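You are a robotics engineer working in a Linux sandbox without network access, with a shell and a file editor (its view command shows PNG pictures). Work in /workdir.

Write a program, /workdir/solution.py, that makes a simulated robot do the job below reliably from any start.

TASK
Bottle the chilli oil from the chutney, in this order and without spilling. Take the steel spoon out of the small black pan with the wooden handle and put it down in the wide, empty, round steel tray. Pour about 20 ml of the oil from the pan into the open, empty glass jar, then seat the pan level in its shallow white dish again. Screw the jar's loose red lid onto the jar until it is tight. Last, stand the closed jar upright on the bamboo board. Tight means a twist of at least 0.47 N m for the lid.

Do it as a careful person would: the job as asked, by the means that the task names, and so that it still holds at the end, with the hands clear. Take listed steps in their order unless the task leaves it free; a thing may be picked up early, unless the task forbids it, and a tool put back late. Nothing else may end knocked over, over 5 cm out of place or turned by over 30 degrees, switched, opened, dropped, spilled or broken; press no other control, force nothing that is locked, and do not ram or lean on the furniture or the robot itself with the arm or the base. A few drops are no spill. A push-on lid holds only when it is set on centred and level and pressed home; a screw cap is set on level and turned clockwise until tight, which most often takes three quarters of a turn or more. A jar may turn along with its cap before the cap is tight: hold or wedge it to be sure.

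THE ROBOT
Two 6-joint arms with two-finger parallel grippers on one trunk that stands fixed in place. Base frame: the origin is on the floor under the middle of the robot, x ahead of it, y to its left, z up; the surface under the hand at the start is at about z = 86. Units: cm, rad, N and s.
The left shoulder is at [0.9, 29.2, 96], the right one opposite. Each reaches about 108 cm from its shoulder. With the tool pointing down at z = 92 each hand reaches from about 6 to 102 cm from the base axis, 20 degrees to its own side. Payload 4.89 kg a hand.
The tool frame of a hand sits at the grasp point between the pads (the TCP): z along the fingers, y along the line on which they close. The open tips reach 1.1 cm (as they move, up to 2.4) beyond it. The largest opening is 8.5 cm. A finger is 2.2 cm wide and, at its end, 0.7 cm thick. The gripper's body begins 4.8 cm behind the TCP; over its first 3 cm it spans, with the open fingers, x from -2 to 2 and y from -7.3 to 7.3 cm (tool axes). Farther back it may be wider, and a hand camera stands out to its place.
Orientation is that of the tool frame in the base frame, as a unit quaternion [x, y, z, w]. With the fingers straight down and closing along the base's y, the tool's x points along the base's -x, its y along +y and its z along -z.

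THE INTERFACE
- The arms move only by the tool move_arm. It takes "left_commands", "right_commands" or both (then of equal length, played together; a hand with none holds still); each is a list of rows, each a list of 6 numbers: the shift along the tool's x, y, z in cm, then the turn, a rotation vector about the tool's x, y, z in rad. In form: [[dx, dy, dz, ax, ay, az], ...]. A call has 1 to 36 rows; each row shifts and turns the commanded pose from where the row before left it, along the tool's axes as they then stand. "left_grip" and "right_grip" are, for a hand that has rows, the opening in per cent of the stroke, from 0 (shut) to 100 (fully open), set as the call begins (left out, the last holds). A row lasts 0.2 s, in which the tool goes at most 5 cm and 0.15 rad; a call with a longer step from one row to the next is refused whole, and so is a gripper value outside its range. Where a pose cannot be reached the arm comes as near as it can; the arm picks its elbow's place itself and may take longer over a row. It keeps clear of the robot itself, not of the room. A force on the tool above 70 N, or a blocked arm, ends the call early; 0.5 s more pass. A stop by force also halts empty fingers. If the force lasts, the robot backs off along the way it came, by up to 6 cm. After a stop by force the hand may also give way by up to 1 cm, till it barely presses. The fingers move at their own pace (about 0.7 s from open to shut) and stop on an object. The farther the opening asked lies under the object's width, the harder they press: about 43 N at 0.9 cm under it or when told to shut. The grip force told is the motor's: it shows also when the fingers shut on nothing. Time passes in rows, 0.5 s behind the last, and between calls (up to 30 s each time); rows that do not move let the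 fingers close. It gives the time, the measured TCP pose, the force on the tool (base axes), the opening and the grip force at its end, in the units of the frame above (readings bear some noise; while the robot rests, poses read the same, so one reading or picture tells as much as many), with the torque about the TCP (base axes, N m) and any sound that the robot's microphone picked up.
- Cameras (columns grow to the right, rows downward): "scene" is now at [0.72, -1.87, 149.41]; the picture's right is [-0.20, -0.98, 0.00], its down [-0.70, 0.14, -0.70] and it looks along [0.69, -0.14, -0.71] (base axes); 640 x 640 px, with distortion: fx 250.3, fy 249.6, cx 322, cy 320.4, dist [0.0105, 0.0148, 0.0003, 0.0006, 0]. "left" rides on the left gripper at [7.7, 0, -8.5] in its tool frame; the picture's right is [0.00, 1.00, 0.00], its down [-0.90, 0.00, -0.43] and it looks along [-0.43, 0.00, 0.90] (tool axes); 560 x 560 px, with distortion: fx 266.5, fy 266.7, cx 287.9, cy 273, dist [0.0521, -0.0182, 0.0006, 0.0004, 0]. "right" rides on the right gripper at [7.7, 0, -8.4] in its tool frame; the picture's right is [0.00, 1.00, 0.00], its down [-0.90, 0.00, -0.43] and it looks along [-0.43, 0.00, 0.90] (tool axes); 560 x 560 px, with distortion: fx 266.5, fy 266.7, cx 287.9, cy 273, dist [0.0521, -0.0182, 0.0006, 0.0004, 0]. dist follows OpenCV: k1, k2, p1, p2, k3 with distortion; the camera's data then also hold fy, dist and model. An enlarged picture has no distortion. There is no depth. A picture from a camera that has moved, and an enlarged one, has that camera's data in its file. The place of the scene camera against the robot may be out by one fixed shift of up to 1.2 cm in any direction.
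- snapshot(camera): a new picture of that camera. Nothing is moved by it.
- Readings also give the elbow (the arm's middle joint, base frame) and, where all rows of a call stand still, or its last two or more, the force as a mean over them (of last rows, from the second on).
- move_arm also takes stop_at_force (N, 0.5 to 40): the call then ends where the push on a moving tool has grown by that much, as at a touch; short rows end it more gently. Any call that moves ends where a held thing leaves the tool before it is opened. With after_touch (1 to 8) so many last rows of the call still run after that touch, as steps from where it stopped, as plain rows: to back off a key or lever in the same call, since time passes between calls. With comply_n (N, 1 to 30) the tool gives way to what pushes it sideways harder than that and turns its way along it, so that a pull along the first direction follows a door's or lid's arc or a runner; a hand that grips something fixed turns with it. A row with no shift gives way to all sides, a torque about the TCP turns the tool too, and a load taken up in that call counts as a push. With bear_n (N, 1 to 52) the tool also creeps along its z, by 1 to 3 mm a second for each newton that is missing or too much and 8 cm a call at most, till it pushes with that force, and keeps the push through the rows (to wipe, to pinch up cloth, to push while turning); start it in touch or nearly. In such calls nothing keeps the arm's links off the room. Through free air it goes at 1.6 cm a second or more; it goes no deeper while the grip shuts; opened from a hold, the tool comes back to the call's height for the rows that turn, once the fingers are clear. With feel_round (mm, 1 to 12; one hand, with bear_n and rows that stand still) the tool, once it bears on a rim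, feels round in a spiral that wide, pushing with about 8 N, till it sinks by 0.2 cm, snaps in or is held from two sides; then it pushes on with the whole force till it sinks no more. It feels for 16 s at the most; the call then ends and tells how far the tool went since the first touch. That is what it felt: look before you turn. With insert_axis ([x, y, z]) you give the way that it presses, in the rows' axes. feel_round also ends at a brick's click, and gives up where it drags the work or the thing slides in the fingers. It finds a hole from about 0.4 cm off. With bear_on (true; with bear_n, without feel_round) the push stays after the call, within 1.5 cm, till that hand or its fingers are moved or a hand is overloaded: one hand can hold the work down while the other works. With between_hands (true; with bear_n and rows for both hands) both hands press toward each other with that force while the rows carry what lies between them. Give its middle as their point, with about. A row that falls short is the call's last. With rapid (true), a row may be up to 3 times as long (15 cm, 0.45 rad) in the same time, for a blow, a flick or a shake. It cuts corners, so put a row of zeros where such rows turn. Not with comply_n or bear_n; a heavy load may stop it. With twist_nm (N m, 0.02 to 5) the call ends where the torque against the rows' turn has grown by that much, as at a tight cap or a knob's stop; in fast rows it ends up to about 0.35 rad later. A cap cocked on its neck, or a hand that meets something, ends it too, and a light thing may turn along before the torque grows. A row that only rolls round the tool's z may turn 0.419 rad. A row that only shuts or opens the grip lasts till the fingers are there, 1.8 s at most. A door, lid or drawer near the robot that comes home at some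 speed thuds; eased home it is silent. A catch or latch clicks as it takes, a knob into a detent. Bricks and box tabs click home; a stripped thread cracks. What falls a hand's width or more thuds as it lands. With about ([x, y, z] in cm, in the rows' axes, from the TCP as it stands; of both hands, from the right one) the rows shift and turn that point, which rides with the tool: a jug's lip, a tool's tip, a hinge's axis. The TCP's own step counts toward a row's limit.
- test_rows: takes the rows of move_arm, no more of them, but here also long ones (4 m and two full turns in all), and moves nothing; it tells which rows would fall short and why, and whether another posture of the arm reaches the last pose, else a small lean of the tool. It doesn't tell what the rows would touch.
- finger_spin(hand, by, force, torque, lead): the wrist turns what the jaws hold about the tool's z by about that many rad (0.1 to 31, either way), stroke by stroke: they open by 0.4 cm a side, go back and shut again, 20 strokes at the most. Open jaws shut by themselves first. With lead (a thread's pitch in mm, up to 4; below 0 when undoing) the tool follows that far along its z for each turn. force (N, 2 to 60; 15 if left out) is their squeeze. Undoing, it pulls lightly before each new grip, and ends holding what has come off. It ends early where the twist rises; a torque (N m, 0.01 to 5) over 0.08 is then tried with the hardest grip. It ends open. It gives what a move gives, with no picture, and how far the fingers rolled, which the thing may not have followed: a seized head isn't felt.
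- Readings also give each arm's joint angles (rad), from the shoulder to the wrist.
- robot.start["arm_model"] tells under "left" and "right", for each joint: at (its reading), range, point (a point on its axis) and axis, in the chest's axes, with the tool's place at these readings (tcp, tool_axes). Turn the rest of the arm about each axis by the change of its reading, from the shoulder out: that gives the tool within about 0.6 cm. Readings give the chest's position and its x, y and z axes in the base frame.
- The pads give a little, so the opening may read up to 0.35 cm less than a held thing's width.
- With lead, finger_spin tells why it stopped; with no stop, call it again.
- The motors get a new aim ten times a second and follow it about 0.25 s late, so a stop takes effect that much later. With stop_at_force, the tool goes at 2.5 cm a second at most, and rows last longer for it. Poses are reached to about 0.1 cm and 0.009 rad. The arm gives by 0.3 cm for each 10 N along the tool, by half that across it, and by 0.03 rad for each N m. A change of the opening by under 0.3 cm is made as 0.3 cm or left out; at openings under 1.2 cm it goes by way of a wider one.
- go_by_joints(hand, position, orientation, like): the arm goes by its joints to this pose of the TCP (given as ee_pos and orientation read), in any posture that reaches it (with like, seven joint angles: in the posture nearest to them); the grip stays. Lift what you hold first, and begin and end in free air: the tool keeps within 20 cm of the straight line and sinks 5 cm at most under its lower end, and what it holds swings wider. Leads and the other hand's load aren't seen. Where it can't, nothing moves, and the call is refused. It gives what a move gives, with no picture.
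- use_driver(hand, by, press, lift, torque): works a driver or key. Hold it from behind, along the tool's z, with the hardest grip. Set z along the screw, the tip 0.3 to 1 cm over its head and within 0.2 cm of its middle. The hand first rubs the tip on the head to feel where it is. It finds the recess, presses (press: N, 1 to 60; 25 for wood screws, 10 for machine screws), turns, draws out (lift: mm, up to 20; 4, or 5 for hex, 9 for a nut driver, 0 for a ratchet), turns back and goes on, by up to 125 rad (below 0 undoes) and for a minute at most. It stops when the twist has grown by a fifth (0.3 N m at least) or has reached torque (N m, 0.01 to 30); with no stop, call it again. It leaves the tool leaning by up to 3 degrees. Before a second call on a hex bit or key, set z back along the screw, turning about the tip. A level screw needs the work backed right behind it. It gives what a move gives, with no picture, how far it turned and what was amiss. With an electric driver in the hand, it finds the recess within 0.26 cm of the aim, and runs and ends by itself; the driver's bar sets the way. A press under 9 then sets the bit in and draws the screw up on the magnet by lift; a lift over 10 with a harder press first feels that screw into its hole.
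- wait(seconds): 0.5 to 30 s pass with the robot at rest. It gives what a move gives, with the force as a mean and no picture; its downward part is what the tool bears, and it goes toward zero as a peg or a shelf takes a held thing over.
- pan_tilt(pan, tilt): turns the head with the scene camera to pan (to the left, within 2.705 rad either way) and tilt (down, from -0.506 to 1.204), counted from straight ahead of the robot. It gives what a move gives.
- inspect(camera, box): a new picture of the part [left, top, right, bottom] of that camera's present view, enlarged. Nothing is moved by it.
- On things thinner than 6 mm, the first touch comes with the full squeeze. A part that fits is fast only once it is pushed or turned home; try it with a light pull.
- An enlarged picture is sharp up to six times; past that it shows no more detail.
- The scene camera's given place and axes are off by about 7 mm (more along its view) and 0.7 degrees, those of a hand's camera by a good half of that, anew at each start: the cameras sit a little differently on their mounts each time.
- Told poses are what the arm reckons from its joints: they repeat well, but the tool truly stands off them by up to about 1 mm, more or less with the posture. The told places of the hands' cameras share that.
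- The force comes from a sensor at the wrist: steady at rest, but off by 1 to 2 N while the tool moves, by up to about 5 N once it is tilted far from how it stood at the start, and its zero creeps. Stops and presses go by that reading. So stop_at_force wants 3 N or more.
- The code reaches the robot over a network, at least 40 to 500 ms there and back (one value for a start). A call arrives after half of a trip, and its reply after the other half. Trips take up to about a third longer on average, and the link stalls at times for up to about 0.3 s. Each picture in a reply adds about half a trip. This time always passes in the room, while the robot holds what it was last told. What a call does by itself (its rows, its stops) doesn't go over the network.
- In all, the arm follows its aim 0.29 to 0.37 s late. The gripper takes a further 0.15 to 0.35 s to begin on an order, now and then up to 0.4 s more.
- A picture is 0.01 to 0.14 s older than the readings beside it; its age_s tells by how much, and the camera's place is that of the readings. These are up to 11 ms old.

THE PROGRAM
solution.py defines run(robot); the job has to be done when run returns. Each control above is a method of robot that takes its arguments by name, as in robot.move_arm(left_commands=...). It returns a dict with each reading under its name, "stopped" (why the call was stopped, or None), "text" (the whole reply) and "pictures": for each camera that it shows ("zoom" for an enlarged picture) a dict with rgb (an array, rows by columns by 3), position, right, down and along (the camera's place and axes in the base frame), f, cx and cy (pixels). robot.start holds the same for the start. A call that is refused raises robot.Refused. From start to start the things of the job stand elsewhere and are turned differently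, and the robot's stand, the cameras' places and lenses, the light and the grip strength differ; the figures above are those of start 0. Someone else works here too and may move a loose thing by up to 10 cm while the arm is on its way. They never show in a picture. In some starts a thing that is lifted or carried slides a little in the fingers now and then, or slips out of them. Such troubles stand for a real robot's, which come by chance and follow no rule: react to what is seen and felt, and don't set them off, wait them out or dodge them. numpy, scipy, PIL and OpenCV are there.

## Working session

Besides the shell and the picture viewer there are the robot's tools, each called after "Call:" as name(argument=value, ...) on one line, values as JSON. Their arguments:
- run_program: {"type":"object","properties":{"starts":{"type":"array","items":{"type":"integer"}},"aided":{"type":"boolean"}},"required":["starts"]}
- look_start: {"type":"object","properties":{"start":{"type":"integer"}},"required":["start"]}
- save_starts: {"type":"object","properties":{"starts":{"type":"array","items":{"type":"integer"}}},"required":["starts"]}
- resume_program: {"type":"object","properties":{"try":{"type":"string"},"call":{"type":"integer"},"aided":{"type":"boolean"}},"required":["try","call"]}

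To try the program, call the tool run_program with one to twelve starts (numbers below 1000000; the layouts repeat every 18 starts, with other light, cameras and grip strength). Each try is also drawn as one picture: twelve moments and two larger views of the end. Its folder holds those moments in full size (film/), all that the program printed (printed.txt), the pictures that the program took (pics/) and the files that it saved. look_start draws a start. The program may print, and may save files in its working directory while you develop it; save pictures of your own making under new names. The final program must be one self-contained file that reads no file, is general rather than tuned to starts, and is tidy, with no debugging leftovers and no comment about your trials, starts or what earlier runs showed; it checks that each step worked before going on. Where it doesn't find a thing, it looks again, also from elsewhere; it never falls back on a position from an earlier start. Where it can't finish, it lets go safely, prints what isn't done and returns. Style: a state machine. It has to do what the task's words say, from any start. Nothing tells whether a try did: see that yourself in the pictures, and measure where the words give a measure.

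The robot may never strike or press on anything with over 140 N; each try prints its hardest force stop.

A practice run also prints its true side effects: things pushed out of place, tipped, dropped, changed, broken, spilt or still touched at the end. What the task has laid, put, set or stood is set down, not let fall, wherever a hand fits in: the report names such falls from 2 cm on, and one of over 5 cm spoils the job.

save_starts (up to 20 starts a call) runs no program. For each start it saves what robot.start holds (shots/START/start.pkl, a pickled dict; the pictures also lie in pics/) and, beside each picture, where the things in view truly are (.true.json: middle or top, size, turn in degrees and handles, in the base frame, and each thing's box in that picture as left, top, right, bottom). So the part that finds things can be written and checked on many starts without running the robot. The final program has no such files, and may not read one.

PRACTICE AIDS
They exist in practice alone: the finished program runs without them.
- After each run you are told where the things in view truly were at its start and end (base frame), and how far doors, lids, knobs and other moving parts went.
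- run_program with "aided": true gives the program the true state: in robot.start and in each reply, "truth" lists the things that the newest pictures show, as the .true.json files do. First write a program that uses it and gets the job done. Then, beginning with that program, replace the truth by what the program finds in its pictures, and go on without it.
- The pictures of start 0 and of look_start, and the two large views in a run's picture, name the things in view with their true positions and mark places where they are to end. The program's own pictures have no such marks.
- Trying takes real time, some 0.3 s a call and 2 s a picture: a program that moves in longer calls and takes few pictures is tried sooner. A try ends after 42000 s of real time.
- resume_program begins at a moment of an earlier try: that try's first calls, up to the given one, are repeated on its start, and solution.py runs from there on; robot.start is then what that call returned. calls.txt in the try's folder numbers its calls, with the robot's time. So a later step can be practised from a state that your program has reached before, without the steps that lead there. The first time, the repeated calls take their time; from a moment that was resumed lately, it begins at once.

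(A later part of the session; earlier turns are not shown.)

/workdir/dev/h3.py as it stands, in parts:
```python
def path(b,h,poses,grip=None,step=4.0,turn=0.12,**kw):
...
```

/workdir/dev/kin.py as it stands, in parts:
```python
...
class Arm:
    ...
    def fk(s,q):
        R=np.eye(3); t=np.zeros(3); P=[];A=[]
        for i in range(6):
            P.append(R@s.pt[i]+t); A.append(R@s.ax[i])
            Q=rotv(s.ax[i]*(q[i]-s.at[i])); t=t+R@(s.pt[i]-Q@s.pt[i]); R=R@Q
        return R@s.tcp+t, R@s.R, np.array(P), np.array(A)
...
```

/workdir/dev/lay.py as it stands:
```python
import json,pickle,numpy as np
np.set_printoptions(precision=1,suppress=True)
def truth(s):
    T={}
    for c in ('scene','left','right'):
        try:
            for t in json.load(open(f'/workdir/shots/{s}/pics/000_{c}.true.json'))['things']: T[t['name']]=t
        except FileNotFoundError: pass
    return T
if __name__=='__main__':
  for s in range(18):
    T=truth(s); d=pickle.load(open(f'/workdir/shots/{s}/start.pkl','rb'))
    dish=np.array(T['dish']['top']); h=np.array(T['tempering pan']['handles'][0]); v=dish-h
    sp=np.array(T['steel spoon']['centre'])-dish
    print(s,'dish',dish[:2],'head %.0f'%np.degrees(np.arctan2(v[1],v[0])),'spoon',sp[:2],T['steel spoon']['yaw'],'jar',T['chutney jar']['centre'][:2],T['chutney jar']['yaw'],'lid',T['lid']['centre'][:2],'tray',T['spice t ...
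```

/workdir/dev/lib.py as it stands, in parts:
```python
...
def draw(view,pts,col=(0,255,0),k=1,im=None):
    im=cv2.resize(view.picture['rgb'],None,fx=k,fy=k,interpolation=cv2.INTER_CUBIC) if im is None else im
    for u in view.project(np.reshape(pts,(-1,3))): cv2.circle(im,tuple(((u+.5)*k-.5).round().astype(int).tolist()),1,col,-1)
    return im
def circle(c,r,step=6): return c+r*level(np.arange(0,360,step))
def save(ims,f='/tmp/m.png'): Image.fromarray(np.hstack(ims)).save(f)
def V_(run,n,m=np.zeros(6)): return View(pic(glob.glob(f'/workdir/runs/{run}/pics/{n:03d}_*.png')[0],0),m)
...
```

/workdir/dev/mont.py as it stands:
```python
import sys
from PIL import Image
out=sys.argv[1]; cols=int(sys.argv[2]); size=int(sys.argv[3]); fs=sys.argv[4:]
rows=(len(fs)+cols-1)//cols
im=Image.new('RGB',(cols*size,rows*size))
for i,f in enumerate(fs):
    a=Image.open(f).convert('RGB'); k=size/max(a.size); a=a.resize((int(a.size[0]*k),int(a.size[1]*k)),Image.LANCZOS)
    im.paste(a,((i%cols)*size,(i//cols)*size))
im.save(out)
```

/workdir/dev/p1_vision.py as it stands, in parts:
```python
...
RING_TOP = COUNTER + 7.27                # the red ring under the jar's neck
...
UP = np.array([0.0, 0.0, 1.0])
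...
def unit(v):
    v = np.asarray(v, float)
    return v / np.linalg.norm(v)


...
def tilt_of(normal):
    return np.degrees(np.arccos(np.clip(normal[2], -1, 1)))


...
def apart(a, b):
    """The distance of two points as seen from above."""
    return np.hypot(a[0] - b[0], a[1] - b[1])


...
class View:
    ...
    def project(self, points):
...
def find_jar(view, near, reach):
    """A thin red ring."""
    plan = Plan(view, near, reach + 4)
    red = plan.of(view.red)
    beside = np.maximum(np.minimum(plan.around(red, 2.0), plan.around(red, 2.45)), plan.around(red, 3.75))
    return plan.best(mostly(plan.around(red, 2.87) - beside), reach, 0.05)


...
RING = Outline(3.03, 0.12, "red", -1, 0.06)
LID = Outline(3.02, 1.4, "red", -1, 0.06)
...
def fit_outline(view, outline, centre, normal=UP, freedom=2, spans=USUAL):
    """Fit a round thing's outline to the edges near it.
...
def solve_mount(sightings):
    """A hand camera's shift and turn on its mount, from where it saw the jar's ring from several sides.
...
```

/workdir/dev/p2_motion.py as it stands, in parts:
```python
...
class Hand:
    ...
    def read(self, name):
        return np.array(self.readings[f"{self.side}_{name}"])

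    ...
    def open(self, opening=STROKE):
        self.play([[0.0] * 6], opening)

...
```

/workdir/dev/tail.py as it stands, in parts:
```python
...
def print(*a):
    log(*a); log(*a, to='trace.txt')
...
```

```bash
cd /workdir/dev; cp ../solution.py solution_035.py; cd ../runs/035_start33; tail -32 calls.txt; ls pics | grep png | tail -30 | tr '\n' ' '; ls film; cat ../../dev/kin.py | head -60
```

```text
355 487.7 s move_arm
356 488.7 s move_arm
357 490.9 s move_arm
358 493.7 s move_arm
359 495.3 s wait
360 496.7 s move_arm
361 498.2 s move_arm
362 499.2 s move_arm
363 501.3 s move_arm
364 502.2 s move_arm
365 503.3 s move_arm
366 504.2 s move_arm
367 505.2 s move_arm
368 506.3 s move_arm
369 507.3 s move_arm
370 508.2 s move_arm
371 509.8 s wait
372 511.2 s move_arm
373 513.0 s move_arm
374 513.0 s test_rows
375 515.2 s move_arm
376 516.9 s wait
377 518.3 s move_arm
378 523.8 s move_arm
379 526.0 s move_arm
380 527.6 s move_arm
381 529.2 s wait
382 529.3 s test_rows
383 531.0 s move_arm
384 531.1 s snapshot
385 531.3 s test_rows
386 534.9 s move_arm
235_left.png 238_left.png 242_left.png 251_left.png 255_left.png 258_left.png 261_left.png 263_left.png 268_left.png 279_left.png 282_left.png 285_left.png 287_left.png 291_left.png 309_left.png 312_left.png 314_left.png 318_left.png 336_left.png 339_left.png 342_left.png 344_left.png 348_left.png 353_left.png 355_left.png 362_left.png 369_right.png 371_right.png 377_left.png 427_left.png 00_0s.png
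01_20s.png
02_48s.png
03_74s.png
04_103s.png
05_137s.png
06_184s.png
07_230s.png
08_288s.png
09_357s.png
10_447s.png
11_535s.png
from base import *
class Arm:
    def __init__(s, start, h):
        m = start['arm_model'][h]; k=[0,1,3,4,5,6]
        s.at=np.array(m['at'])[k]; s.rng=np.array(m['range'])[k]
        c=np.array(start['chest position'])
        s.pt=np.array(m['point'])[k]+c; s.ax=np.array([unit(a) for a in np.array(m['axis'])[k]])
        s.tcp=np.array(m['tcp'])+c; s.R=Rot.from_matrix(np.array(m['tool_axes']).T).as_matrix()
    def fk(s,q):
        R=np.eye(3); t=np.zeros(3); P=[];A=[]
        for i in range(6):
            P.append(R@s.pt[i]+t); A.append(R@s.ax[i])
            Q=rotv(s.ax[i]*(q[i]-s.at[i])); t=t+R@(s.pt[i]-Q@s.pt[i]); R=R@Q
        return R@s.tcp+t, R@s.R, np.array(P), np.array(A)
    def ik(s,p,R,q,it=30):
        q=np.array(q,float)
        for _ in range(it):
            p0,R0,P,A=s.fk(q)
            e=np.r_[p-p0,20*Rot.from_matrix(R@R0.T).as_rotvec()]
            if np.linalg.norm(e)<0.01: return q,True
            J=np.vstack([np.cross(A,p0-P).T,20*A.T])
            d=np.linalg.solve(J.T@J+0.05*np.eye(6),J.T@e)
            q=q+d*min(1,0.4/np.abs(d).max())
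        return q,False
    def all_ik(s,p,R,n=40):
        rng=np.random.default_rng(0); out=[]
        for i in range(n):
            q,ok=s.ik(p,R,rng.uniform(s.rng[:,0],s.rng[:,1]),60)
            if not ok: continue
            mid=s.rng.mean(1); q=(q-mid+np.pi)%(2*np.pi)-np.pi+mid
            if (q<s.rng[:,0]).any() or (q>s.rng[:,1]).any(): continue
            if not any(np.abs(q-o).max()<0.05 for o in out): out.append(q)
        return out
def tool(head, dip, cam_up):
    """head: azimuth of the fingers (deg); dip below horizontal (deg)"""
    h,d=np.radians(head),np.radians(dip)
    z=np.array([np.cos(h)*np.cos(d),np.sin(h)*np.cos(d),-np.sin(d)])
    x=np.array([np.cos(h)*np.sin(d),np.sin(h)*np.sin(d),np.cos(d)])
    return frame(z,x if cam_up else -x)
st=pickle.load(open('/workdir/shots/0/start.pkl','rb'))
L,Rr=Arm(st,'left'),Arm(st,'right')
def show(a,p,R,label=''):
    print(label,p)
    for q in a.all_ik(np.array(p,float),R):
        _,_,P,A=a.fk(q); print('    q',np.degrees(q).round(),'elbow',P[2].round(),'w1',P[3].round(),'w2',P[4].round())
if __name__=='__main__':
    for a in (L,Rr):
        _,_,P,A=a.fk(np.zeros(6)); print(P,A,a.fk(np.zeros(6))[:2])
    show(Rr,[71,-5.8,93.5],tool(28,45,1),'handle up')
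    show(Rr,[71,-5.8,93.5],tool(28,60,0),'handle camback')
    show(Rr,[88.5,-5,96],tool(6,55,1),'spoon')
    show(Rr,[88.5,-5,96],tool(6,55,0),'spoon')
    for hd in (-30,-60,-90,-110):
        show(L,[55,0,90],tool(hd,15,1),f'jar {hd}')
```

View /workdir/runs/035_start33/film.png

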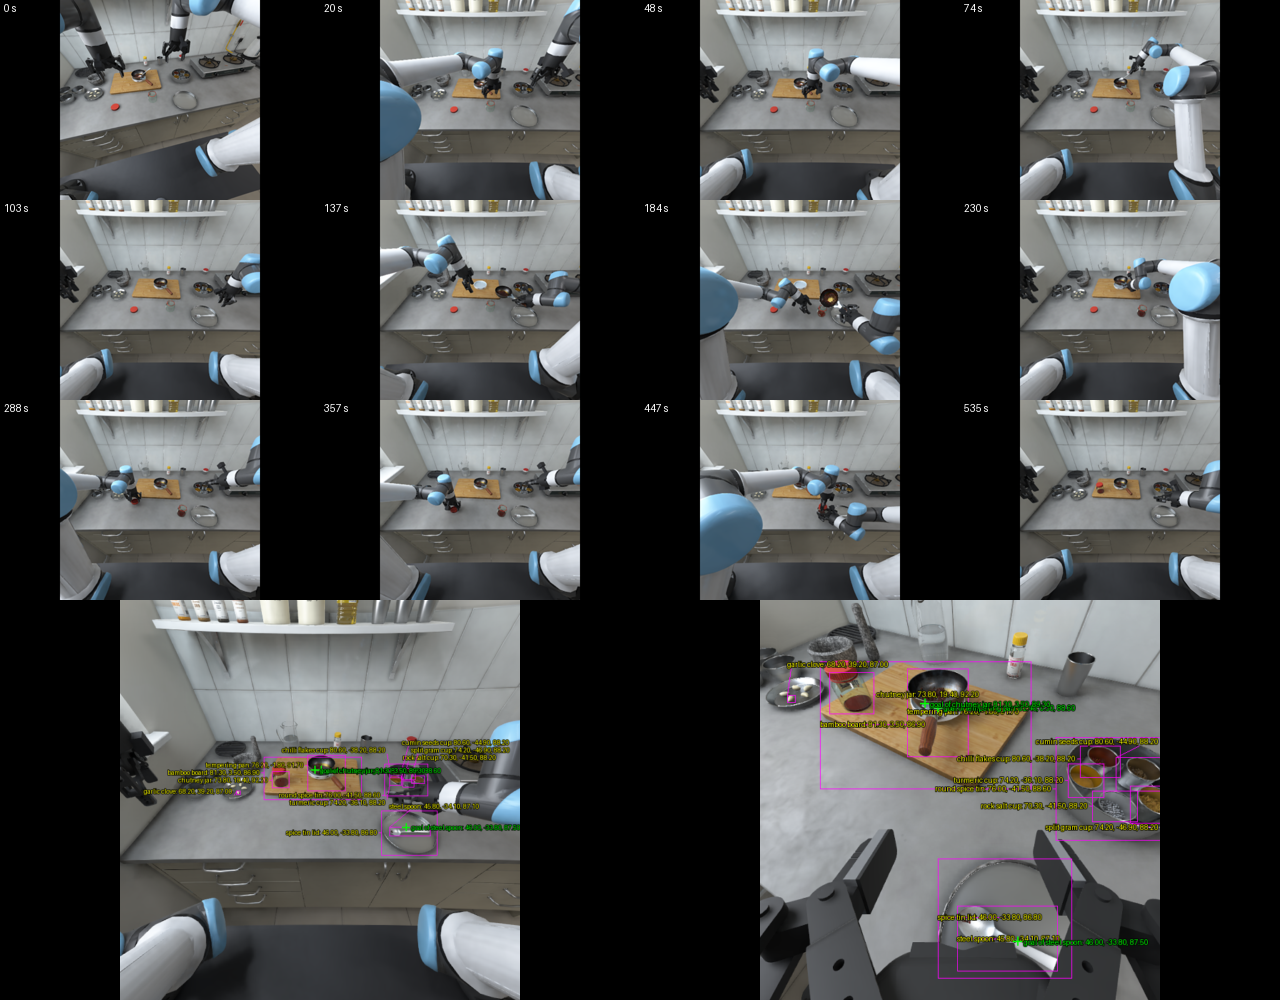

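```bash
cd /workdir/dev; cat > /tmp/a.py <<'E'
exec(open('/workdir/dev/lib.py').read())
import os
JR={'033_start18':(56.8,-6.7),'035_start18':(56.8,-6.7),'035_start24':(61.3,7.3),'035_start27':(34.2,16.1),'035_start29':(43.8,9.6),'035_start33':(53.2,-8),'035_start28':(53.4,-2.9),'033_start21':(49.6,-2.9)}
for r,j in JR.items():
    last=np.r_[j,RING_TOP]; out=[]
    for f in sorted(glob.glob(f'/workdir/runs/{r}/pics/*_left.png')):
        n=int(os.path.basename(f)[:3]); v=V_(r,n) if n else None
        if not n or apart(np.array(v.picture['position']),last)>32 or v.picture['position'][2]<97: continue
        p=find_jar(v,last,14)
        if p is None: continue
        ft=fit_outline(v,RING,p)
        if ft.share<0.8: continue
        if apart(ft.centre,last)>1.6: out.append((n,ft.centre[:2].round(1).tolist(),round(apart(ft.centre,last),1)))
        last=ft.centre
    print(r,j,out)
E
python3 /tmp/a.py; cd ../runs; for r in 035_start18 035_start28 033_start21; do echo $r; t=$(grep set_lid $r/printed.txt | head -1 | awk '{print $1}'); awk -v t=$t '$2>=t && $2<t+42' $r/calls.txt | awk '{printf "%s:%s:%s ",$1,$2,$4}'; echo; ls $r/pics | grep png | tail -14 | tr '\n' ' '; echo; done; ls 035_start29/pics | grep png | sed -n 28,50p | tr '\n' ' '
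```

```text
033_start18 (56.8, -6.7) [(126, [55.3, 0.6], np.float64(6.7))]
035_start18 (56.8, -6.7) []
035_start24 (61.3, 7.3) [(119, [66.3, 15.8], np.float64(9.6))]
035_start27 (34.2, 16.1) [(36, [38.9, 10.4], np.float64(7.5))]
035_start29 (43.8, 9.6) []
035_start33 (53.2, -8) [(126, [48.4, -16.0], np.float64(10.0))]
035_start28 (53.4, -2.9) []
033_start21 (49.6, -2.9) []
035_start18
198:243.6:wait 199:243.7:test_rows 200:249.2:move_arm 201:249.2:snapshot 202:250.8:move_arm 203:250.9:snapshot 204:252.1:move_arm 205:254.0:move_arm 206:271.3:move_arm 207:272.9:wait 208:272.9:test_rows 209:275.4:move_arm 210:275.5:snapshot 211:277.1:move_arm 212:277.2:snapshot 213:278.3:move_arm 214:281.1:move_arm 215:282.4:move_arm 216:283.9:wait 
213_left.png 216_left.png 219_left.png 221_left.png 225_left.png 230_left.png 232_left.png 240_left.png 242_left.png 250_left.png 256_right.png 258_right.png 265_left.png 314_left.png 
035_start28
201:240.4:wait 202:240.5:test_rows 203:245.6:move_arm 204:245.6:snapshot 205:247.2:move_arm 206:247.3:snapshot 207:248.4:move_arm 208:250.2:move_arm 209:257.3:move_arm 210:258.6:move_arm 211:260.2:wait 212:260.2:test_rows 213:261.9:move_arm 214:262.0:snapshot 215:263.6:wait 216:263.6:test_rows 217:267.5:move_arm 218:267.6:test_rows 219:270.9:move_arm 220:270.9:snapshot 221:272.4:move_arm 222:272.4:snapshot 223:276.2:move_arm 224:278.3:move_arm 225:279.9:wait 226:280.0:test_rows 
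205_right.png 211_left.png 216_left.png 219_left.png 222_left.png 224_left.png 228_left.png 233_left.png 235_left.png 244_left.png 251_right.png 253_right.png 259_left.png 308_left.png 
033_start21
199:273.1:move_arm 200:273.3:snapshot 201:275.1:wait 202:275.3:test_rows 203:279.9:move_arm 204:280.1:snapshot 205:281.9:move_arm 206:282.1:snapshot 207:283.5:move_arm 208:285.6:move_arm 209:303.6:move_arm 210:305.5:move_arm 211:307.2:wait 212:307.4:test_rows 213:309.3:move_arm 214:309.5:snapshot 215:311.4:wait 216:311.5:test_rows 
206_right.png 213_left.png 217_left.png 220_left.png 223_left.png 225_left.png 230_left.png 234_left.png 236_left.png 245_left.png 251_right.png 254_right.png 260_left.png 310_left.png 
084_right.png 095_right.png 098_right.png 101_right.png 104_right.png 106_right.png 110_left.png 113_right.png 114_left.png 118_left.png 123_right.png 124_left.png 126_right.png 133_left.png 136_left.png 138_right.png 139_left.png 143_left.png 147_right.png 148_left.png 151_right.png 154_zoom.png 155_right.png 
```

```bash
cd /workdir/dev; cat > /tmp/b.py <<'E'
exec(open('/workdir/dev/lib.py').read())
import os
def mount_of(r,side,jar):
    fs=sorted(os.path.basename(f) for f in glob.glob(f'/workdir/runs/{r}/pics/*.png'))
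    z=[(fs[i-1],f) for i,f in enumerate(fs) if 'zoom' in f and side in fs[i-1]][:4]
    sight=[]
    for a,b in z:
        v=V_(r,int(b[:3])); p=find_jar(V_(r,int(a[:3])),np.r_[jar,RING_TOP],5)
        sight.append((v,fit_outline(v,RING,p,freedom=3).centre))
    return solve_mount(sight)[0]
E
cat > /tmp/a.py <<'E'
exec(open('/tmp/b.py').read())
r='035_start29'; J=(43.8,9.6); mr=mount_of(r,'right',J); ml=mount_of(r,'left',J)
ims=[]
for n,m in (114,ml),(118,ml),(123,mr),(126,mr),(143,ml),(151,mr):
    v=V_(r,n,m); f=fit_outline(v,RING,np.r_[J,RING_TOP]); g=fit_outline(v,RING,np.r_[J,RING_TOP],spans=(0.6,0.3,0.15))
    print(n,f.centre,round(f.share,2),g.centre,round(g.share,2)); ims.append(draw(v,circle(f.centre,3.03,20)))
Image.fromarray(np.vstack([np.hstack(ims[:3]),np.hstack(ims[3:])])).save('/tmp/m.png')
for r,J,ns in ('035_start18',(56.8,-6.7),(230,232,240,242)),('035_start28',(53.4,-2.9),(233,235)),('033_start21',(49.6,-2.9),(234,236)):
    ml=mount_of(r,'left',J); print(r,ml[:3],np.degrees(ml[3:]))
    for n in ns:
        v=V_(r,n,ml); P=v.picture
        cam=np.array(P['position']); al=np.array(P['along']); x=unit(al*[1,1,0])*-1
        tcp=cam-x*7.7-UP*8.45
        f=fit_outline(v,RING,np.r_[J,RING_TOP]); l=fit_outline(v,LID,tcp-UP*.45,freedom=5); l3=fit_outline(v,LID,tcp-UP*.45,freedom=3)
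        print(' ',n,'ring',f.centre,round(f.share,2),'tcp',tcp,'lid',l.centre,round(tilt_of(l.normal),1),round(l.share,2),l3.centre,round(l3.share,2))
E
python3 /tmp/a.py; cd ../runs; python3 ../dev/mont.py /tmp/m2.png 4 400 035_start18/pics/2{30,32,40,42}_left.png 035_start28/pics/23{3,5}_left.png 033_start21/pics/23{4,6}_left.png
```

```text
114 [43.7  9.7 93.3] 1.0 [43.7  9.7 93.3] 0.99
118 [43.7  9.7 93.3] 1.0 [43.7  9.7 93.3] 1.0
123 [43.8  9.6 93.3] 0.0 [43.8  9.6 93.3] 0.0
126 [43.8  9.6 93.3] 0.0 [43.8  9.6 93.3] 0.0
143 [44.6 10.  93.3] 0.16 [44.7 10.  93.3] 0.14
151 [43.8  9.6 93.3] 0.0 [43.8  9.6 93.3] 0.0
035_start18 [-0.1  0.4 -0.4] [-0.2 -0.   0. ]
  230 ring [56.8 -6.7 93.3] 0.98 tcp [64.4 -6.6 99.3] lid [64.4 -6.6 98.7] 0.3 0.92 [64.4 -6.6 98.7] 0.92
  232 ring [56.7 -6.7 93.3] 0.49 tcp [56.8 -6.7 99. ] lid [56.7 -6.7 98.3] 1.0 0.78 [56.7 -6.7 98.3] 0.82
  240 ring [56.9 -6.7 93.3] 0.98 tcp [64.4 -6.8 99. ] lid [64.4 -6.9 98.4] 1.5 0.95 [64.4 -6.9 98.4] 0.93
  242 ring [56.8 -6.7 93.3] 0.5 tcp [56.9 -6.7 98.9] lid [56.8 -6.7 98.3] 0.6 0.79 [56.8 -6.7 98.3] 0.82
035_start28 [0.3 0.1 0.7] [0.1 0.2 0. ]
  233 ring [53.4 -2.9 93.3] 1.0 tcp [61.1 -2.9 99.2] lid [61.2 -2.9 98.7] 1.0 0.92 [61.2 -2.9 98.7] 0.94
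  235 ring [53.3 -2.9 93.3] 0.5 tcp [53.4 -2.9 98.9] lid [52.7 -3.1 98.5] 8.9 0.64 [53.4 -2.9 98.3] 0.86
033_start21 [ 0.1 -0.3 -0.5] [ 0. -0. -0.]
  234 ring [49.6 -2.9 93.3] 0.98 tcp [57.5 -2.9 99.3] lid [57.4 -2.9 98.7] 0.4 0.97 [57.4 -2.9 98.7] 0.96
  236 ring [49.5 -2.9 93.3] 0.52 tcp [49.7 -3.  98.9] lid [49.6 -3.  98.3] 0.9 0.91 [49.6 -3.  98.3] 0.92
```

View /tmp/m.png

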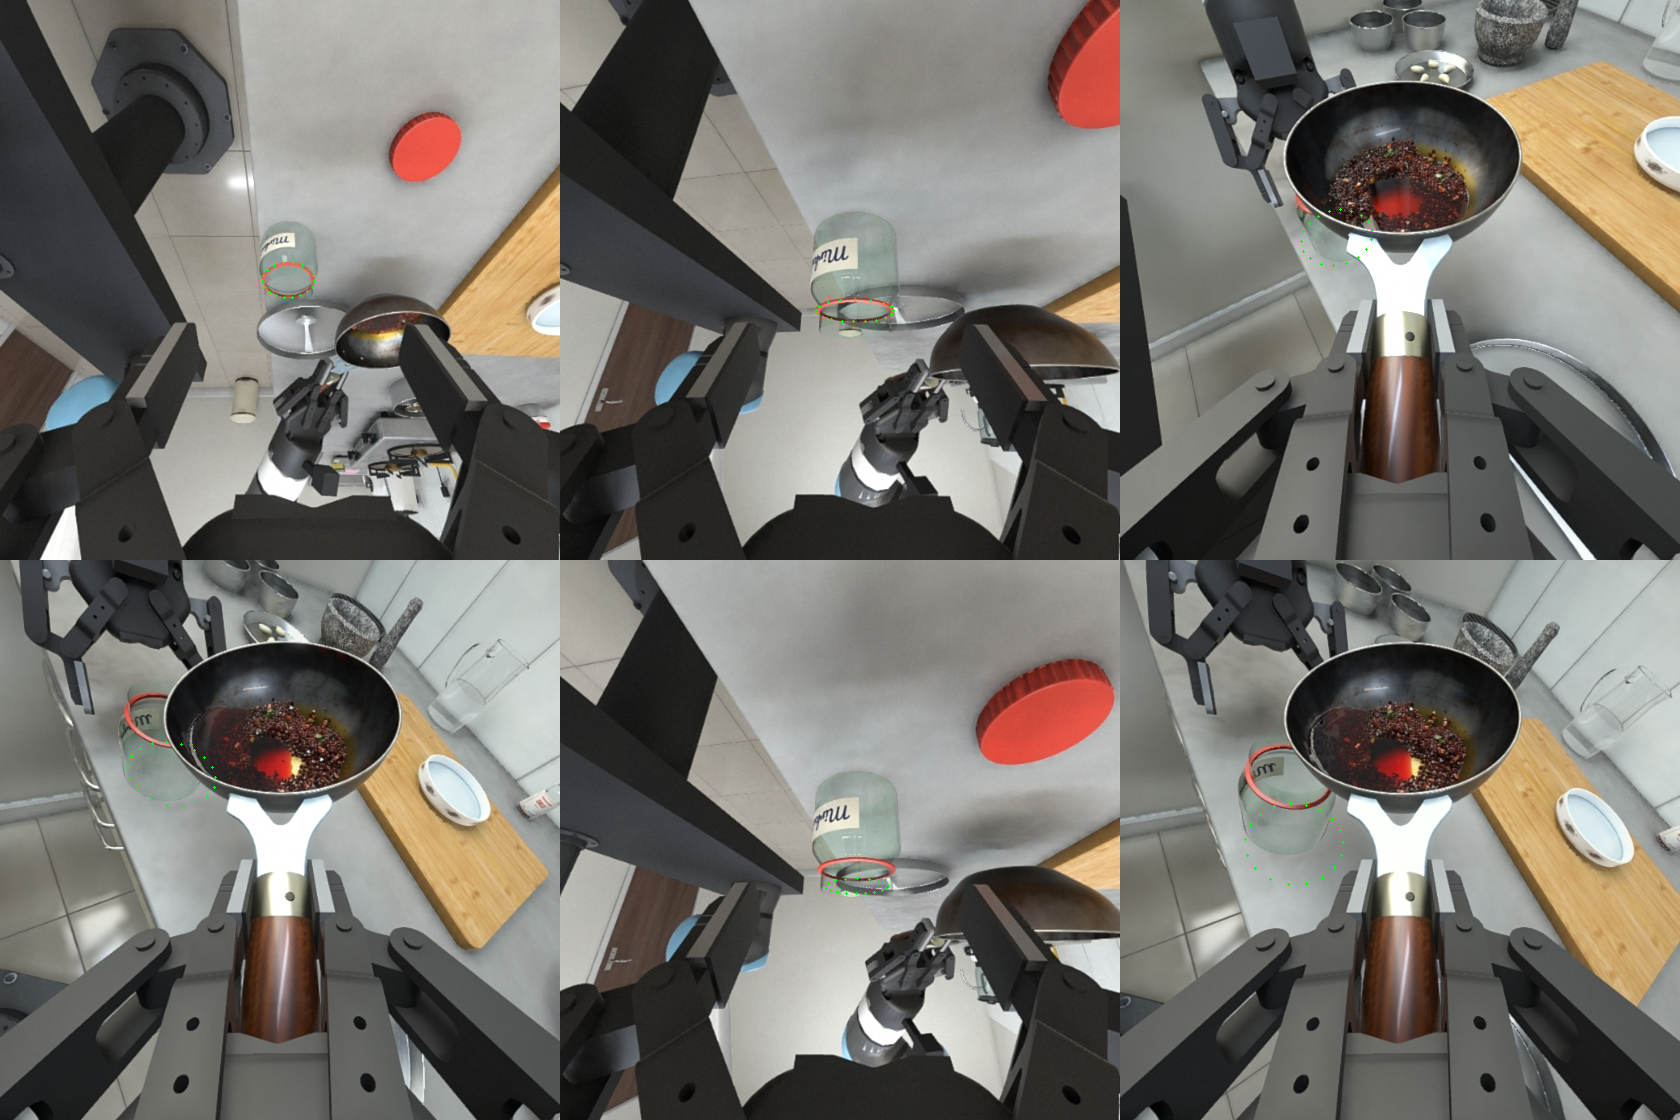

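View /tmp/m2.png

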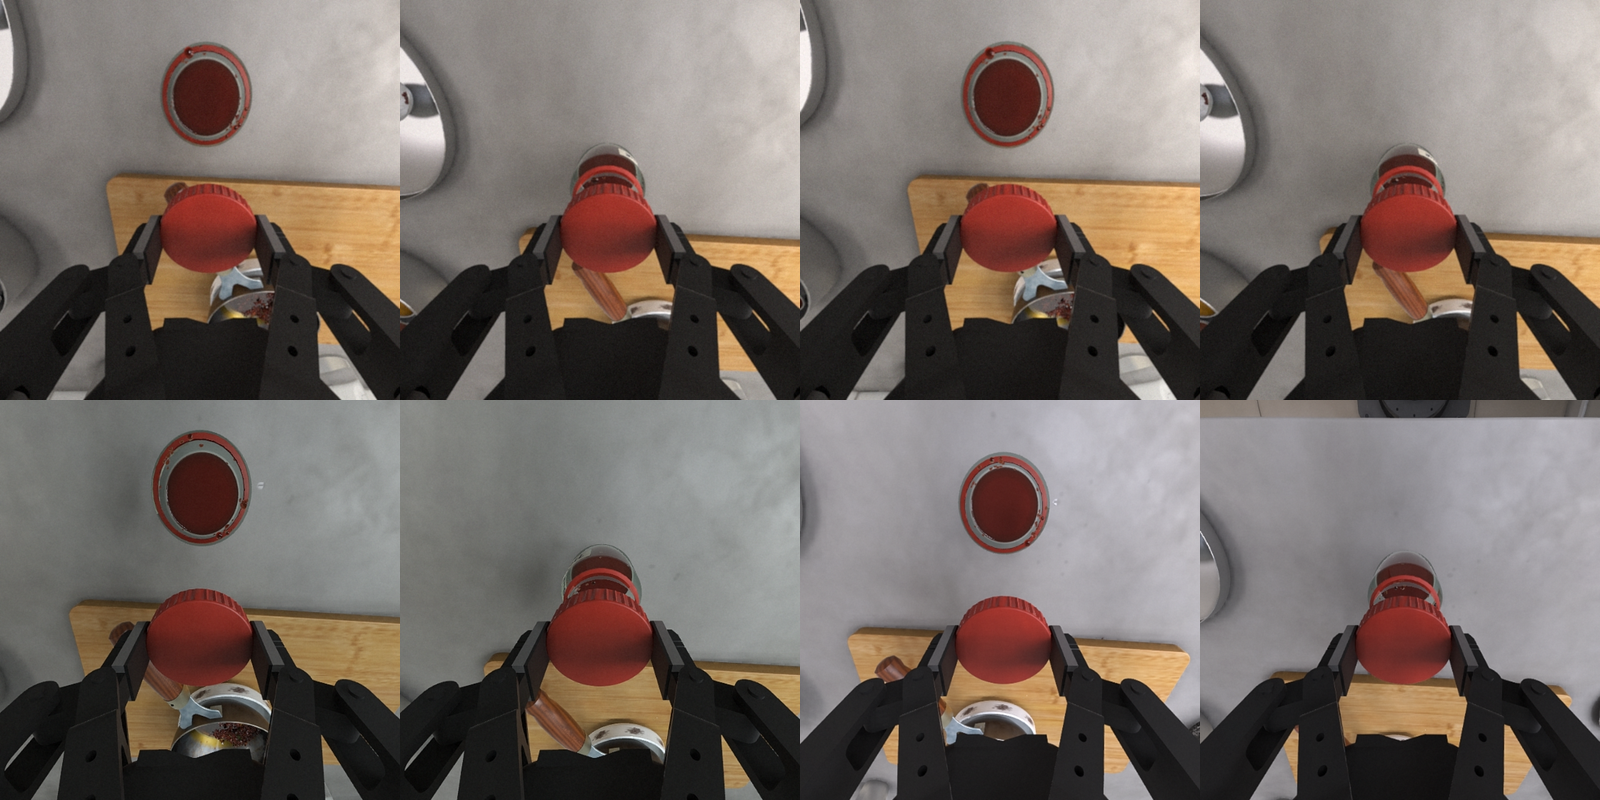

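```bash
cd /workdir/dev; nproc; cat lay.py | head -30; sed -n 1,75p p1_vision.py; python3 - <<'E'
import sys; sys.path.insert(0,'/workdir/dev')
from kin import *
for a in L,Rr:
    print(a.rng, a.at); p,R,P,A=a.fk(a.at); print(p,P,A)
from lay import truth
for s in range(18):
    t=truth(s); print(s,{k:np.round(v,1).tolist() if hasattr(v,'__len__') else v for k,v in t.items()})
E
```

```text
2
import json,pickle,numpy as np
np.set_printoptions(precision=1,suppress=True)
def truth(s):
    T={}
    for c in ('scene','left','right'):
        try:
            for t in json.load(open(f'/workdir/shots/{s}/pics/000_{c}.true.json'))['things']: T[t['name']]=t
        except FileNotFoundError: pass
    return T
if __name__=='__main__':
  for s in range(18):
    T=truth(s); d=pickle.load(open(f'/workdir/shots/{s}/start.pkl','rb'))
    dish=np.array(T['dish']['top']); h=np.array(T['tempering pan']['handles'][0]); v=dish-h
    sp=np.array(T['steel spoon']['centre'])-dish
    print(s,'dish',dish[:2],'head %.0f'%np.degrees(np.arctan2(v[1],v[0])),'spoon',sp[:2],T['steel spoon']['yaw'],'jar',T['chutney jar']['centre'][:2],T['chutney jar']['yaw'],'lid',T['lid']['centre'][:2],'tray',T['spice tin lid']['centre'][:2],'board',T['bamboo board']['centre'][:2],T['bamboo board']['yaw'],'L',np.array(d['left_ee_pos']),'R',np.array(d['right_ee_pos']),np.array(d['head pan, tilt']))
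"""Bottle the chilli oil: spoon into the tray, pour, seat the pan, cap the jar, jar onto the board.

Lengths are in cm and in the base frame, angles in degrees unless said otherwise.
The right hand takes the spoon and the pan and then holds the jar. The left hand watches
the oil's level from the side, screws the lid on and carries the jar to the board.
"""
from collections import Counter, namedtuple
from functools import cached_property

import cv2
import numpy as np
from numpy.lib.stride_tricks import sliding_window_view
from scipy.ndimage import gaussian_filter1d, map_coordinates
from scipy.optimize import least_squares
from scipy.spatial.transform import Rotation

# ---------------------------------------------------------------- sizes of the things

COUNTER = 86.0
NEAREST = 26.0                           # nearer than this is the robot, not the counter
BOARD_TOP = COUNTER + 1.8
TRAY_RADIUS, TRAY_RIM = 9.9, COUNTER + 1.6
DISH_RADIUS, DISH_RIM = 6.8, BOARD_TOP + 2.8
PAN_RADIUS, PAN_RIM = 6.66, BOARD_TOP + 6.2
PAN_FALLEN = COUNTER + 6.5               # between its rim's heights on the counter and on the board
PAN_BELLY = np.array([[1.5, 0.3], [3.0, 1.2], [4.4, 2.4], [5.2, 3.8]])   # down and in from the rim
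HANDLE_END, HANDLE_RADIUS, HANDLE_DROP = 21.4, 1.2, 0.45                 # from the rim's middle
JAR_RADIUS, JAR_MOUTH = 3.6, COUNTER + 8.8
RING_TOP = COUNTER + 7.27                # the red ring under the jar's neck
LID_LOOSE, LID_SET, LID_TIGHT = COUNTER + 1.5, COUNTER + 9.33, COUNTER + 9.05   # heights of its top
THREAD_PITCH = 0.4
OIL_RADIUS, OIL_FLOOR = 3.33, COUNTER + 0.45
SPOON_OUTLINE = [(-8.3, 0.0), (-7.8, 0.85), (-6.8, 1.5), (-5.1, 1.85), (-3.7, 1.3), (-3.0, 0.35),
                 (1.2, 0.48), (7.2, 0.82), (8.3, 0.2)]   # from its middle, and its half width there

OIL_WANTED, OIL_LEEWAY, PUDDLE = 20.0, 2.0, 4.0             # ml
TWIST_SNUG, TWIST_ENOUGH, TWIST_WANTED = 0.25, 0.57, 0.68   # N m

UP = np.array([0.0, 0.0, 1.0])
LEFT_BASE, RIGHT_BASE = np.array([6.0, 42.0, 96.0]), np.array([6.0, -42.0, 96.0])


# ---------------------------------------------------------------- geometry

def unit(v):
    v = np.asarray(v, float)
    return v / np.linalg.norm(v)


def level(azimuth):
    """The level unit vector, or vectors, at this azimuth."""
    a = np.radians(azimuth)
    return np.stack([np.cos(a), np.sin(a), 0 * a], -1)


def azimuth_of(v):
    return np.degrees(np.arctan2(v[1], v[0]))


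def wrapped(angle):
    return (angle + 180) % 360 - 180


def tilt_of(normal):
    return np.degrees(np.arccos(np.clip(normal[2], -1, 1)))


def at_height(point, z):
    return np.array([point[0], point[1], z])


def apart(a, b):
    """The distance of two points as seen from above."""
    return np.hypot(a[0] - b[0], a[1] - b[1])

[[-2.967  2.967]
 [-1.658  1.955]
 [ 0.035  2.862]
 [-1.152  4.765]
 [-2.967  2.967]
 [-3.054  3.054]] [ 0.379 -0.219  1.392  1.173  1.57   0.377]
[ 35.32  15.87 128.48] [[  5.99  41.99  96.01]
 [  0.88  29.17  96.01]
 [ -2.83  44.75 137.5 ]
 [ 30.74  31.38 152.69]
 [ 26.04  19.58 152.69]
 [ 35.33  15.87 142.68]] [[ 0.     0.    -1.   ]
 [ 0.37   0.929  0.   ]
 [ 0.37   0.929  0.   ]
 [-0.37  -0.929  0.   ]
 [ 0.929 -0.37  -0.   ]
 [ 0.     0.     1.   ]]
[[-2.967  2.967]
 [-1.658  1.955]
 [ 0.035  2.862]
 [-1.152  4.765]
 [-2.967  2.967]
 [-3.054  3.054]] [ 0.153 -0.209  1.426  1.218  1.571  0.153]
[ 41.47 -22.99 126.98] [[  5.99 -42.01  96.01]
 [  3.89 -28.37  96.01]
 [ -2.84 -42.66 137.58]
 [ 33.5  -37.07 151.17]
 [ 31.56 -24.51 151.17]
 [ 41.46 -22.99 141.18]] [[ 0.     0.     1.   ]
 [-0.152  0.988  0.   ]
 [-0.152  0.988  0.   ]
 [ 0.152 -0.988  0.   ]
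 [-0.988 -0.152 -0.001]
 [ 0.001  0.    -1.   ]]Traceback (most recent call last):
  File "<stdin>", line 7, in <module>
    return _wrapfunc(a, 'round', decimals=decimals, out=out)
    return _wrapit(obj, method, *args, **kwds)
    result = getattr(arr, method)(*args, **kwds)
TypeError: unsupported operand type(s) for *: 'dict' and 'float'
```

```bash
cd /workdir/dev; python3 lay.py | cut -c1-210; python3 - <<'E'
import sys; sys.path.insert(0,'/workdir/dev')
from lay import truth
T={}
for s in (0,2,3,4,5,8,10,15):
    t=truth(s)
    if abs(t['dish']['top'][0]-82.4)<.2 and abs(t['dish']['top'][1]-.3)<.2: T.update(t)
for k,v in T.items(): print(k,{a:b for a,b in v.items() if a in('centre','top','size','yaw')})
E
cat base.py | head -20
```

```text
0 dish [82.4  0.3] head 28 spoon [ 0.3 -5.4] -84.0 jar [56.8, -6.7] -156.0 lid [52.0, 22.0] tray [49.8, -32.7] board [81.3, 3.5] -94.0 L [ 35.3  15.9 128.5] R [ 41.5 -23.  127. ] [-0.2  0.8]
1 dish [87.4  5.4] head 29 spoon [ 0.3 -5.4] -84.0 jar [59.5, 4.8] 25.0 lid [57.0, 27.0] tray [52.7, -18.6] board [86.3, 8.5] -94.0 L [ 50.   25.2 120.7] R [ 36.  -14.4 127.3] [-0.1  0.7]
2 dish [82.4  0.3] head 28 spoon [ 0.3 -5.4] -84.0 jar [56.1, -10.1] 21.0 lid [52.0, 22.0] tray [45.6, -28.0] board [81.3, 3.5] -94.0 L [ 36.3  13.7 128.3] R [ 41.4 -23.1 128.1] [-0.2  0.7]
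3 dish [82.4 -4.6] head 29 spoon [ 0.3 -5.4] -84.0 jar [49.6, -2.9] 134.0 lid [52.0, 17.0] tray [46.2, -32.8] board [81.3, -1.5] -94.0 L [ 45.6  12.9 121.6] R [ 35.6 -15.3 128.8] [-0.2  0.8]
4 dish [82.4  0.3] head 28 spoon [ 0.3 -5.4] -84.0 jar [39.3, 4.6] -72.0 lid [52.0, 22.0] tray [53.0, -35.3] board [81.3, 3.5] -94.0 L [ 44.8  15.8 124. ] R [ 43.2 -19.6 127.3] [-0.2  0.7]
5 dish [82.4  0.3] head 28 spoon [ 0.3 -5.4] -84.0 jar [40.7, 18.1] 110.0 lid [52.0, 22.0] tray [46.3, -28.5] board [81.3, 3.5] -94.0 L [ 50.3  24.8 119.5] R [ 43.2 -19.5 125.8] [-0.2  0.8]
6 dish [87.4  5.3] head 28 spoon [ 0.3 -5.4] -84.0 jar [61.3, 7.3] -66.0 lid [57.0, 27.0] tray [51.4, -31.6] board [86.3, 8.5] -94.0 L [ 52.2  20.5 118.9] R [ 37.2 -11.1 127.7] [-0.1  0.7]
7 dish [77.4  0.3] head 28 spoon [ 0.3 -5.3] -84.0 jar [34.1, 3.0] -87.0 lid [47.0, 22.0] tray [41.0, -16.4] board [76.3, 3.5] -94.0 L [ 50.5  24.2 123.6] R [ 43.  -20.1 124.9] [0.1 1. ]
8 dish [82.4  0.4] head 29 spoon [ 0.3 -5.4] -84.0 jar [48.7, -9.3] 92.0 lid [52.0, 22.0] tray [48.7, -27.9] board [81.3, 3.5] -94.0 L [ 43.7  18.2 125. ] R [ 34.9 -17.  128.8] [-0.1  0.8]
9 dish [77.4  0.4] head 29 spoon [ 0.3 -5.4] -84.0 jar [34.2, 16.1] 77.0 lid [47.0, 22.0] tray [45.0, -41.4] board [76.3, 3.5] -94.0 L [ 42.2  21.7 125.5] R [ 45.3 -14.2 119.5] [-0.3  0.8]
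10 dish [82.4  0.4] head 29 spoon [ 0.3 -5.4] -84.0 jar [53.4, -2.9] -28.0 lid [52.0, 22.0] tray [49.9, -39.0] board [81.3, 3.5] -94.0 L [ 52.3  20.2 118.7] R [ 35.9 -14.9 128.5] [-0.3  0.9]
11 dish [87.4  0.3] head 28 spoon [ 0.3 -5.4] -84.0 jar [43.8, 9.6] -144.0 lid [57.0, 22.0] tray [47.7, -13.0] board [86.3, 3.5] -94.0 L [ 49.1  27.1 122.7] R [ 45.2 -14.5 123. ] [-0.2  0.9]
12 dish [77.4  5.3] head 28 spoon [ 0.3 -5.3] -84.0 jar [36.6, 13.4] -116.0 lid [47.0, 27.0] tray [40.0, -32.6] board [76.3, 8.5] -94.0 L [ 48.6  27.9 122.2] R [ 46.3 -10.2 120.2] [-0.2  0.8]
13 dish [77.4 -4.6] head 29 spoon [ 0.3 -5.4] -84.0 jar [45.6, -4.5] 136.0 lid [47.0, 17.0] tray [47.1, -47.5] board [76.3, -1.5] -94.0 L [ 36.5  13.3 128.2] R [ 35.4 -15.8 127.4] [-0.3  0.7]
14 dish [87.4  5.4] head 29 spoon [ 0.3 -5.4] -84.0 jar [54.0, 9.2] -100.0 lid [57.0, 27.0] tray [48.5, -11.6] board [86.3, 8.5] -94.0 L [ 42.1  21.9 125.5] R [ 45.9 -12.2 120.2] [0.1 0.8]
15 dish [82.4  0.4] head 29 spoon [ 0.3 -5.4] -84.0 jar [53.2, -8.0] 145.0 lid [52.0, 22.0] tray [46.0, -33.8] board [81.3, 3.5] -94.0 L [ 43.3  19.4 125.4] R [ 44.2 -17.2 121.6] [-0.2  0.8]
16 dish [77.4  5.3] head 28 spoon [ 0.3 -5.3] -84.0 jar [39.6, -1.5] 85.0 lid [47.0, 27.0] tray [43.8, -20.0] board [76.3, 8.5] -94.0 L [ 41.1  23.6 127.6] R [ 43.  -19.9 127. ] [0.  0.9]
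17 dish [82.4  0.3] head 28 spoon [ 0.3 -5.4] -84.0 jar [50.2, -7.5] 114.0 lid [52.0, 22.0] tray [43.0, -29.1] board [81.3, 3.5] -94.0 L [ 53.   18.4 119.9] R [ 41.4 -23.1 128.1] [-0.2  0.9]
steel spoon {'centre': [82.7, -5.0, 93.0], 'size': [16.5, 3.7, 4.8], 'yaw': -84.0}
spice tin lid {'centre': [46.0, -33.8, 86.8], 'size': [19.9, 19.9, 1.6], 'yaw': -63.0}
tempering pan {'centre': [76.2, -1.9, 91.7], 'size': [17.6, 26.5, 6.2], 'yaw': -90.0}
chutney jar {'centre': [53.2, -8.0, 90.4], 'size': [7.2, 7.2, 8.8], 'yaw': 145.0}
dish {'top': [82.4, 0.4, 88.6], 'size': [9.4, 9.4], 'yaw': -90.0}
bamboo board {'centre': [81.3, 3.5, 86.9], 'size': [46.0, 31.0, 1.8], 'yaw': -94.0}
lid {'centre': [52.0, 22.0, 86.7], 'size': [6.1, 6.1, 1.5], 'yaw': -90.0}
garlic clove {'centre': [72.5, 43.1, 87.0], 'size': [2.7, 1.5, 1.1], 'yaw': 94.0}
small steel plate {'centre': [71.0, 40.5, 86.8], 'size': [14.4, 14.0, 1.6], 'yaw': -90.0}
import numpy as np, cv2, pickle, time, os
from scipy.spatial.transform import Rotation as Rot, Slerp
np.set_printoptions(precision=3, suppress=True, linewidth=160)

def unit(v):
    v = np.asarray(v, float); return v/np.linalg.norm(v)
def frame(z, x):
    z = unit(z); x = np.asarray(x, float); x = unit(x - z*(x@z))
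    return np.column_stack([x, np.cross(z, x), z])
def rotv(v): return Rot.from_rotvec(v).as_matrix()
def rz(a): return rotv([0,0,a])
DOWN = np.diag([-1.,1.,-1.])

class Bot:
    def __init__(s, robot):
        s.r = robot; s.last = robot.start; s.n = 0
    def pose(s, h):
        return np.array(s.last[h+'_ee_pos'], float), Rot.from_quat(s.last[h+'_orientation']).as_matrix()
    def rows(s, p0, R0, p1, R1, step=4.0, turn=0.12):
        w = Rot.from_matrix(R0.T@R1).as_rotvec()
```

View /workdir/runs/035_start27/pics/008_scene.png

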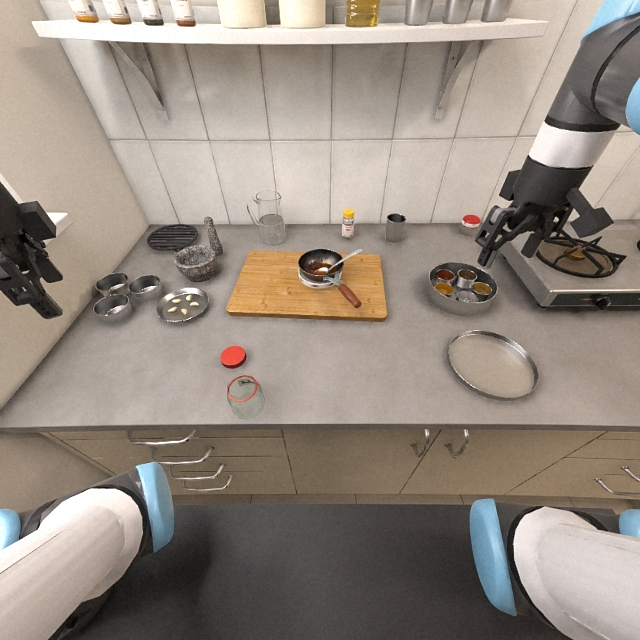

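```bash
cd /workdir/dev; sed -n '/^class View/,/^class Plan/p' p1_vision.py | head -60; cat > /tmp/a.py <<'E'
exec(open('/workdir/dev/lib.py').read())
v=V_('035_start27',8)
def back(px,z):
    return least_squares(lambda p: v.project(np.r_[p,z])-px,[60,0]).x.round(1)
for n,px,z in ('front',(320,424),86),('wall',(5,410),86),('corner',(148,224),86),('stove',(545,305),86),('stove2',(505,258),86),('bowls',(115,318),86),('mortar',(197,280),86):
    print(n,back(np.array(px),z))
print(least_squares(lambda p: v.project(np.r_[p[0],70,p[1]])-np.array([70,213]),[60,110]).x)
E
python3 /tmp/a.py
```

```text
class View:
    """A picture with its camera. mount is the camera's shift and turn on its mount, in its own axes."""

    def __init__(self, picture, mount=np.zeros(6)):
        self.picture = picture
        told = np.column_stack([picture["right"], picture["down"], picture["along"]])
        self.place = np.asarray(picture["position"], float) + told @ mount[:3]
        self.axes = told @ Rotation.from_rotvec(mount[3:]).as_matrix()
        self.rgb = picture["rgb"].astype(np.float32)
        self.size = self.rgb.shape[0]

    @cached_property
    def red(self):
        """High on red things; about zero on grey ones and on bamboo."""
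        return self.rgb @ np.float32([2.2, -3.75, 1.55]) / (self.rgb[..., 0] + 100)

    @cached_property
    def scarlet(self):
        """High on the lid, also where it shines, but not on the dark oil."""
        return np.maximum(self.red - 0.45 * np.clip((160 - self.rgb[..., 0]) / 60, 0, 1), 0)

    @cached_property
    def light(self):
        return np.log(self.rgb.mean(2) + 25)

    @cached_property
    def white(self):
        """High on steel and china; low on bamboo and on the pan."""
        return np.log(self.rgb.min(2) + 25)

    @cached_property
    def yellow(self):
        return (self.rgb[..., 1] - self.rgb[..., 2]) / (self.rgb[..., 1] + self.rgb[..., 2] + 20)

    def project(self, points):
        p = (np.asarray(points, float) - self.place) @ self.axes
        depth = np.maximum(p[..., 2], 1e-3)
        x, y = np.clip(p[..., 0] / depth, -1.6, 1.6), np.clip(p[..., 1] / depth, -1.6, 1.6)
        k1, k2, p1, p2, k3 = self.picture.get("dist", np.zeros(5))
        r2 = x * x + y * y
        gain = 1 + r2 * (k1 + r2 * (k2 + r2 * k3))
        u = x * gain + 2 * p1 * x * y + p2 * (r2 + 2 * x * x)
        v = y * gain + p1 * (r2 + 2 * y * y) + 2 * p2 * x * y
        f = self.picture["f"]
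        return np.stack([f * u + self.picture["cx"], self.picture.get("fy", f) * v + self.picture["cy"]], -1)

    def scale(self, point):
        """Pixels for each cm at this point."""
        return self.picture["f"] / max((point - self.place) @ self.axes[:, 2], 1.0)

    def sees(self, points):
        uv = self.project(points)
        return ((uv > 0) & (uv < self.size - 1)).all(-1)

    def sample(self, image, points, grain):
        """The image's values at these points, smoothed over grain cm."""
        middle = np.reshape(points, (-1, 3)).mean(0)
        smooth = cv2.GaussianBlur(image, (0, 0), float(np.clip(grain * self.scale(middle), 0.5, 6)))
        uv = self.project(points)
        return map_coordinates(smooth, [uv[..., 1], uv[..., 0]], order=1, mode="nearest")
front [30.7  0.5]
wall [34.7 70.7]
corner [119.9  73.9]
stove [ 69.3 -68.2]
stove2 [ 94.6 -66.9]
bowls [63.6 61. ]
mortar [81.7 42.3]
[ 81.5 109.4]
```

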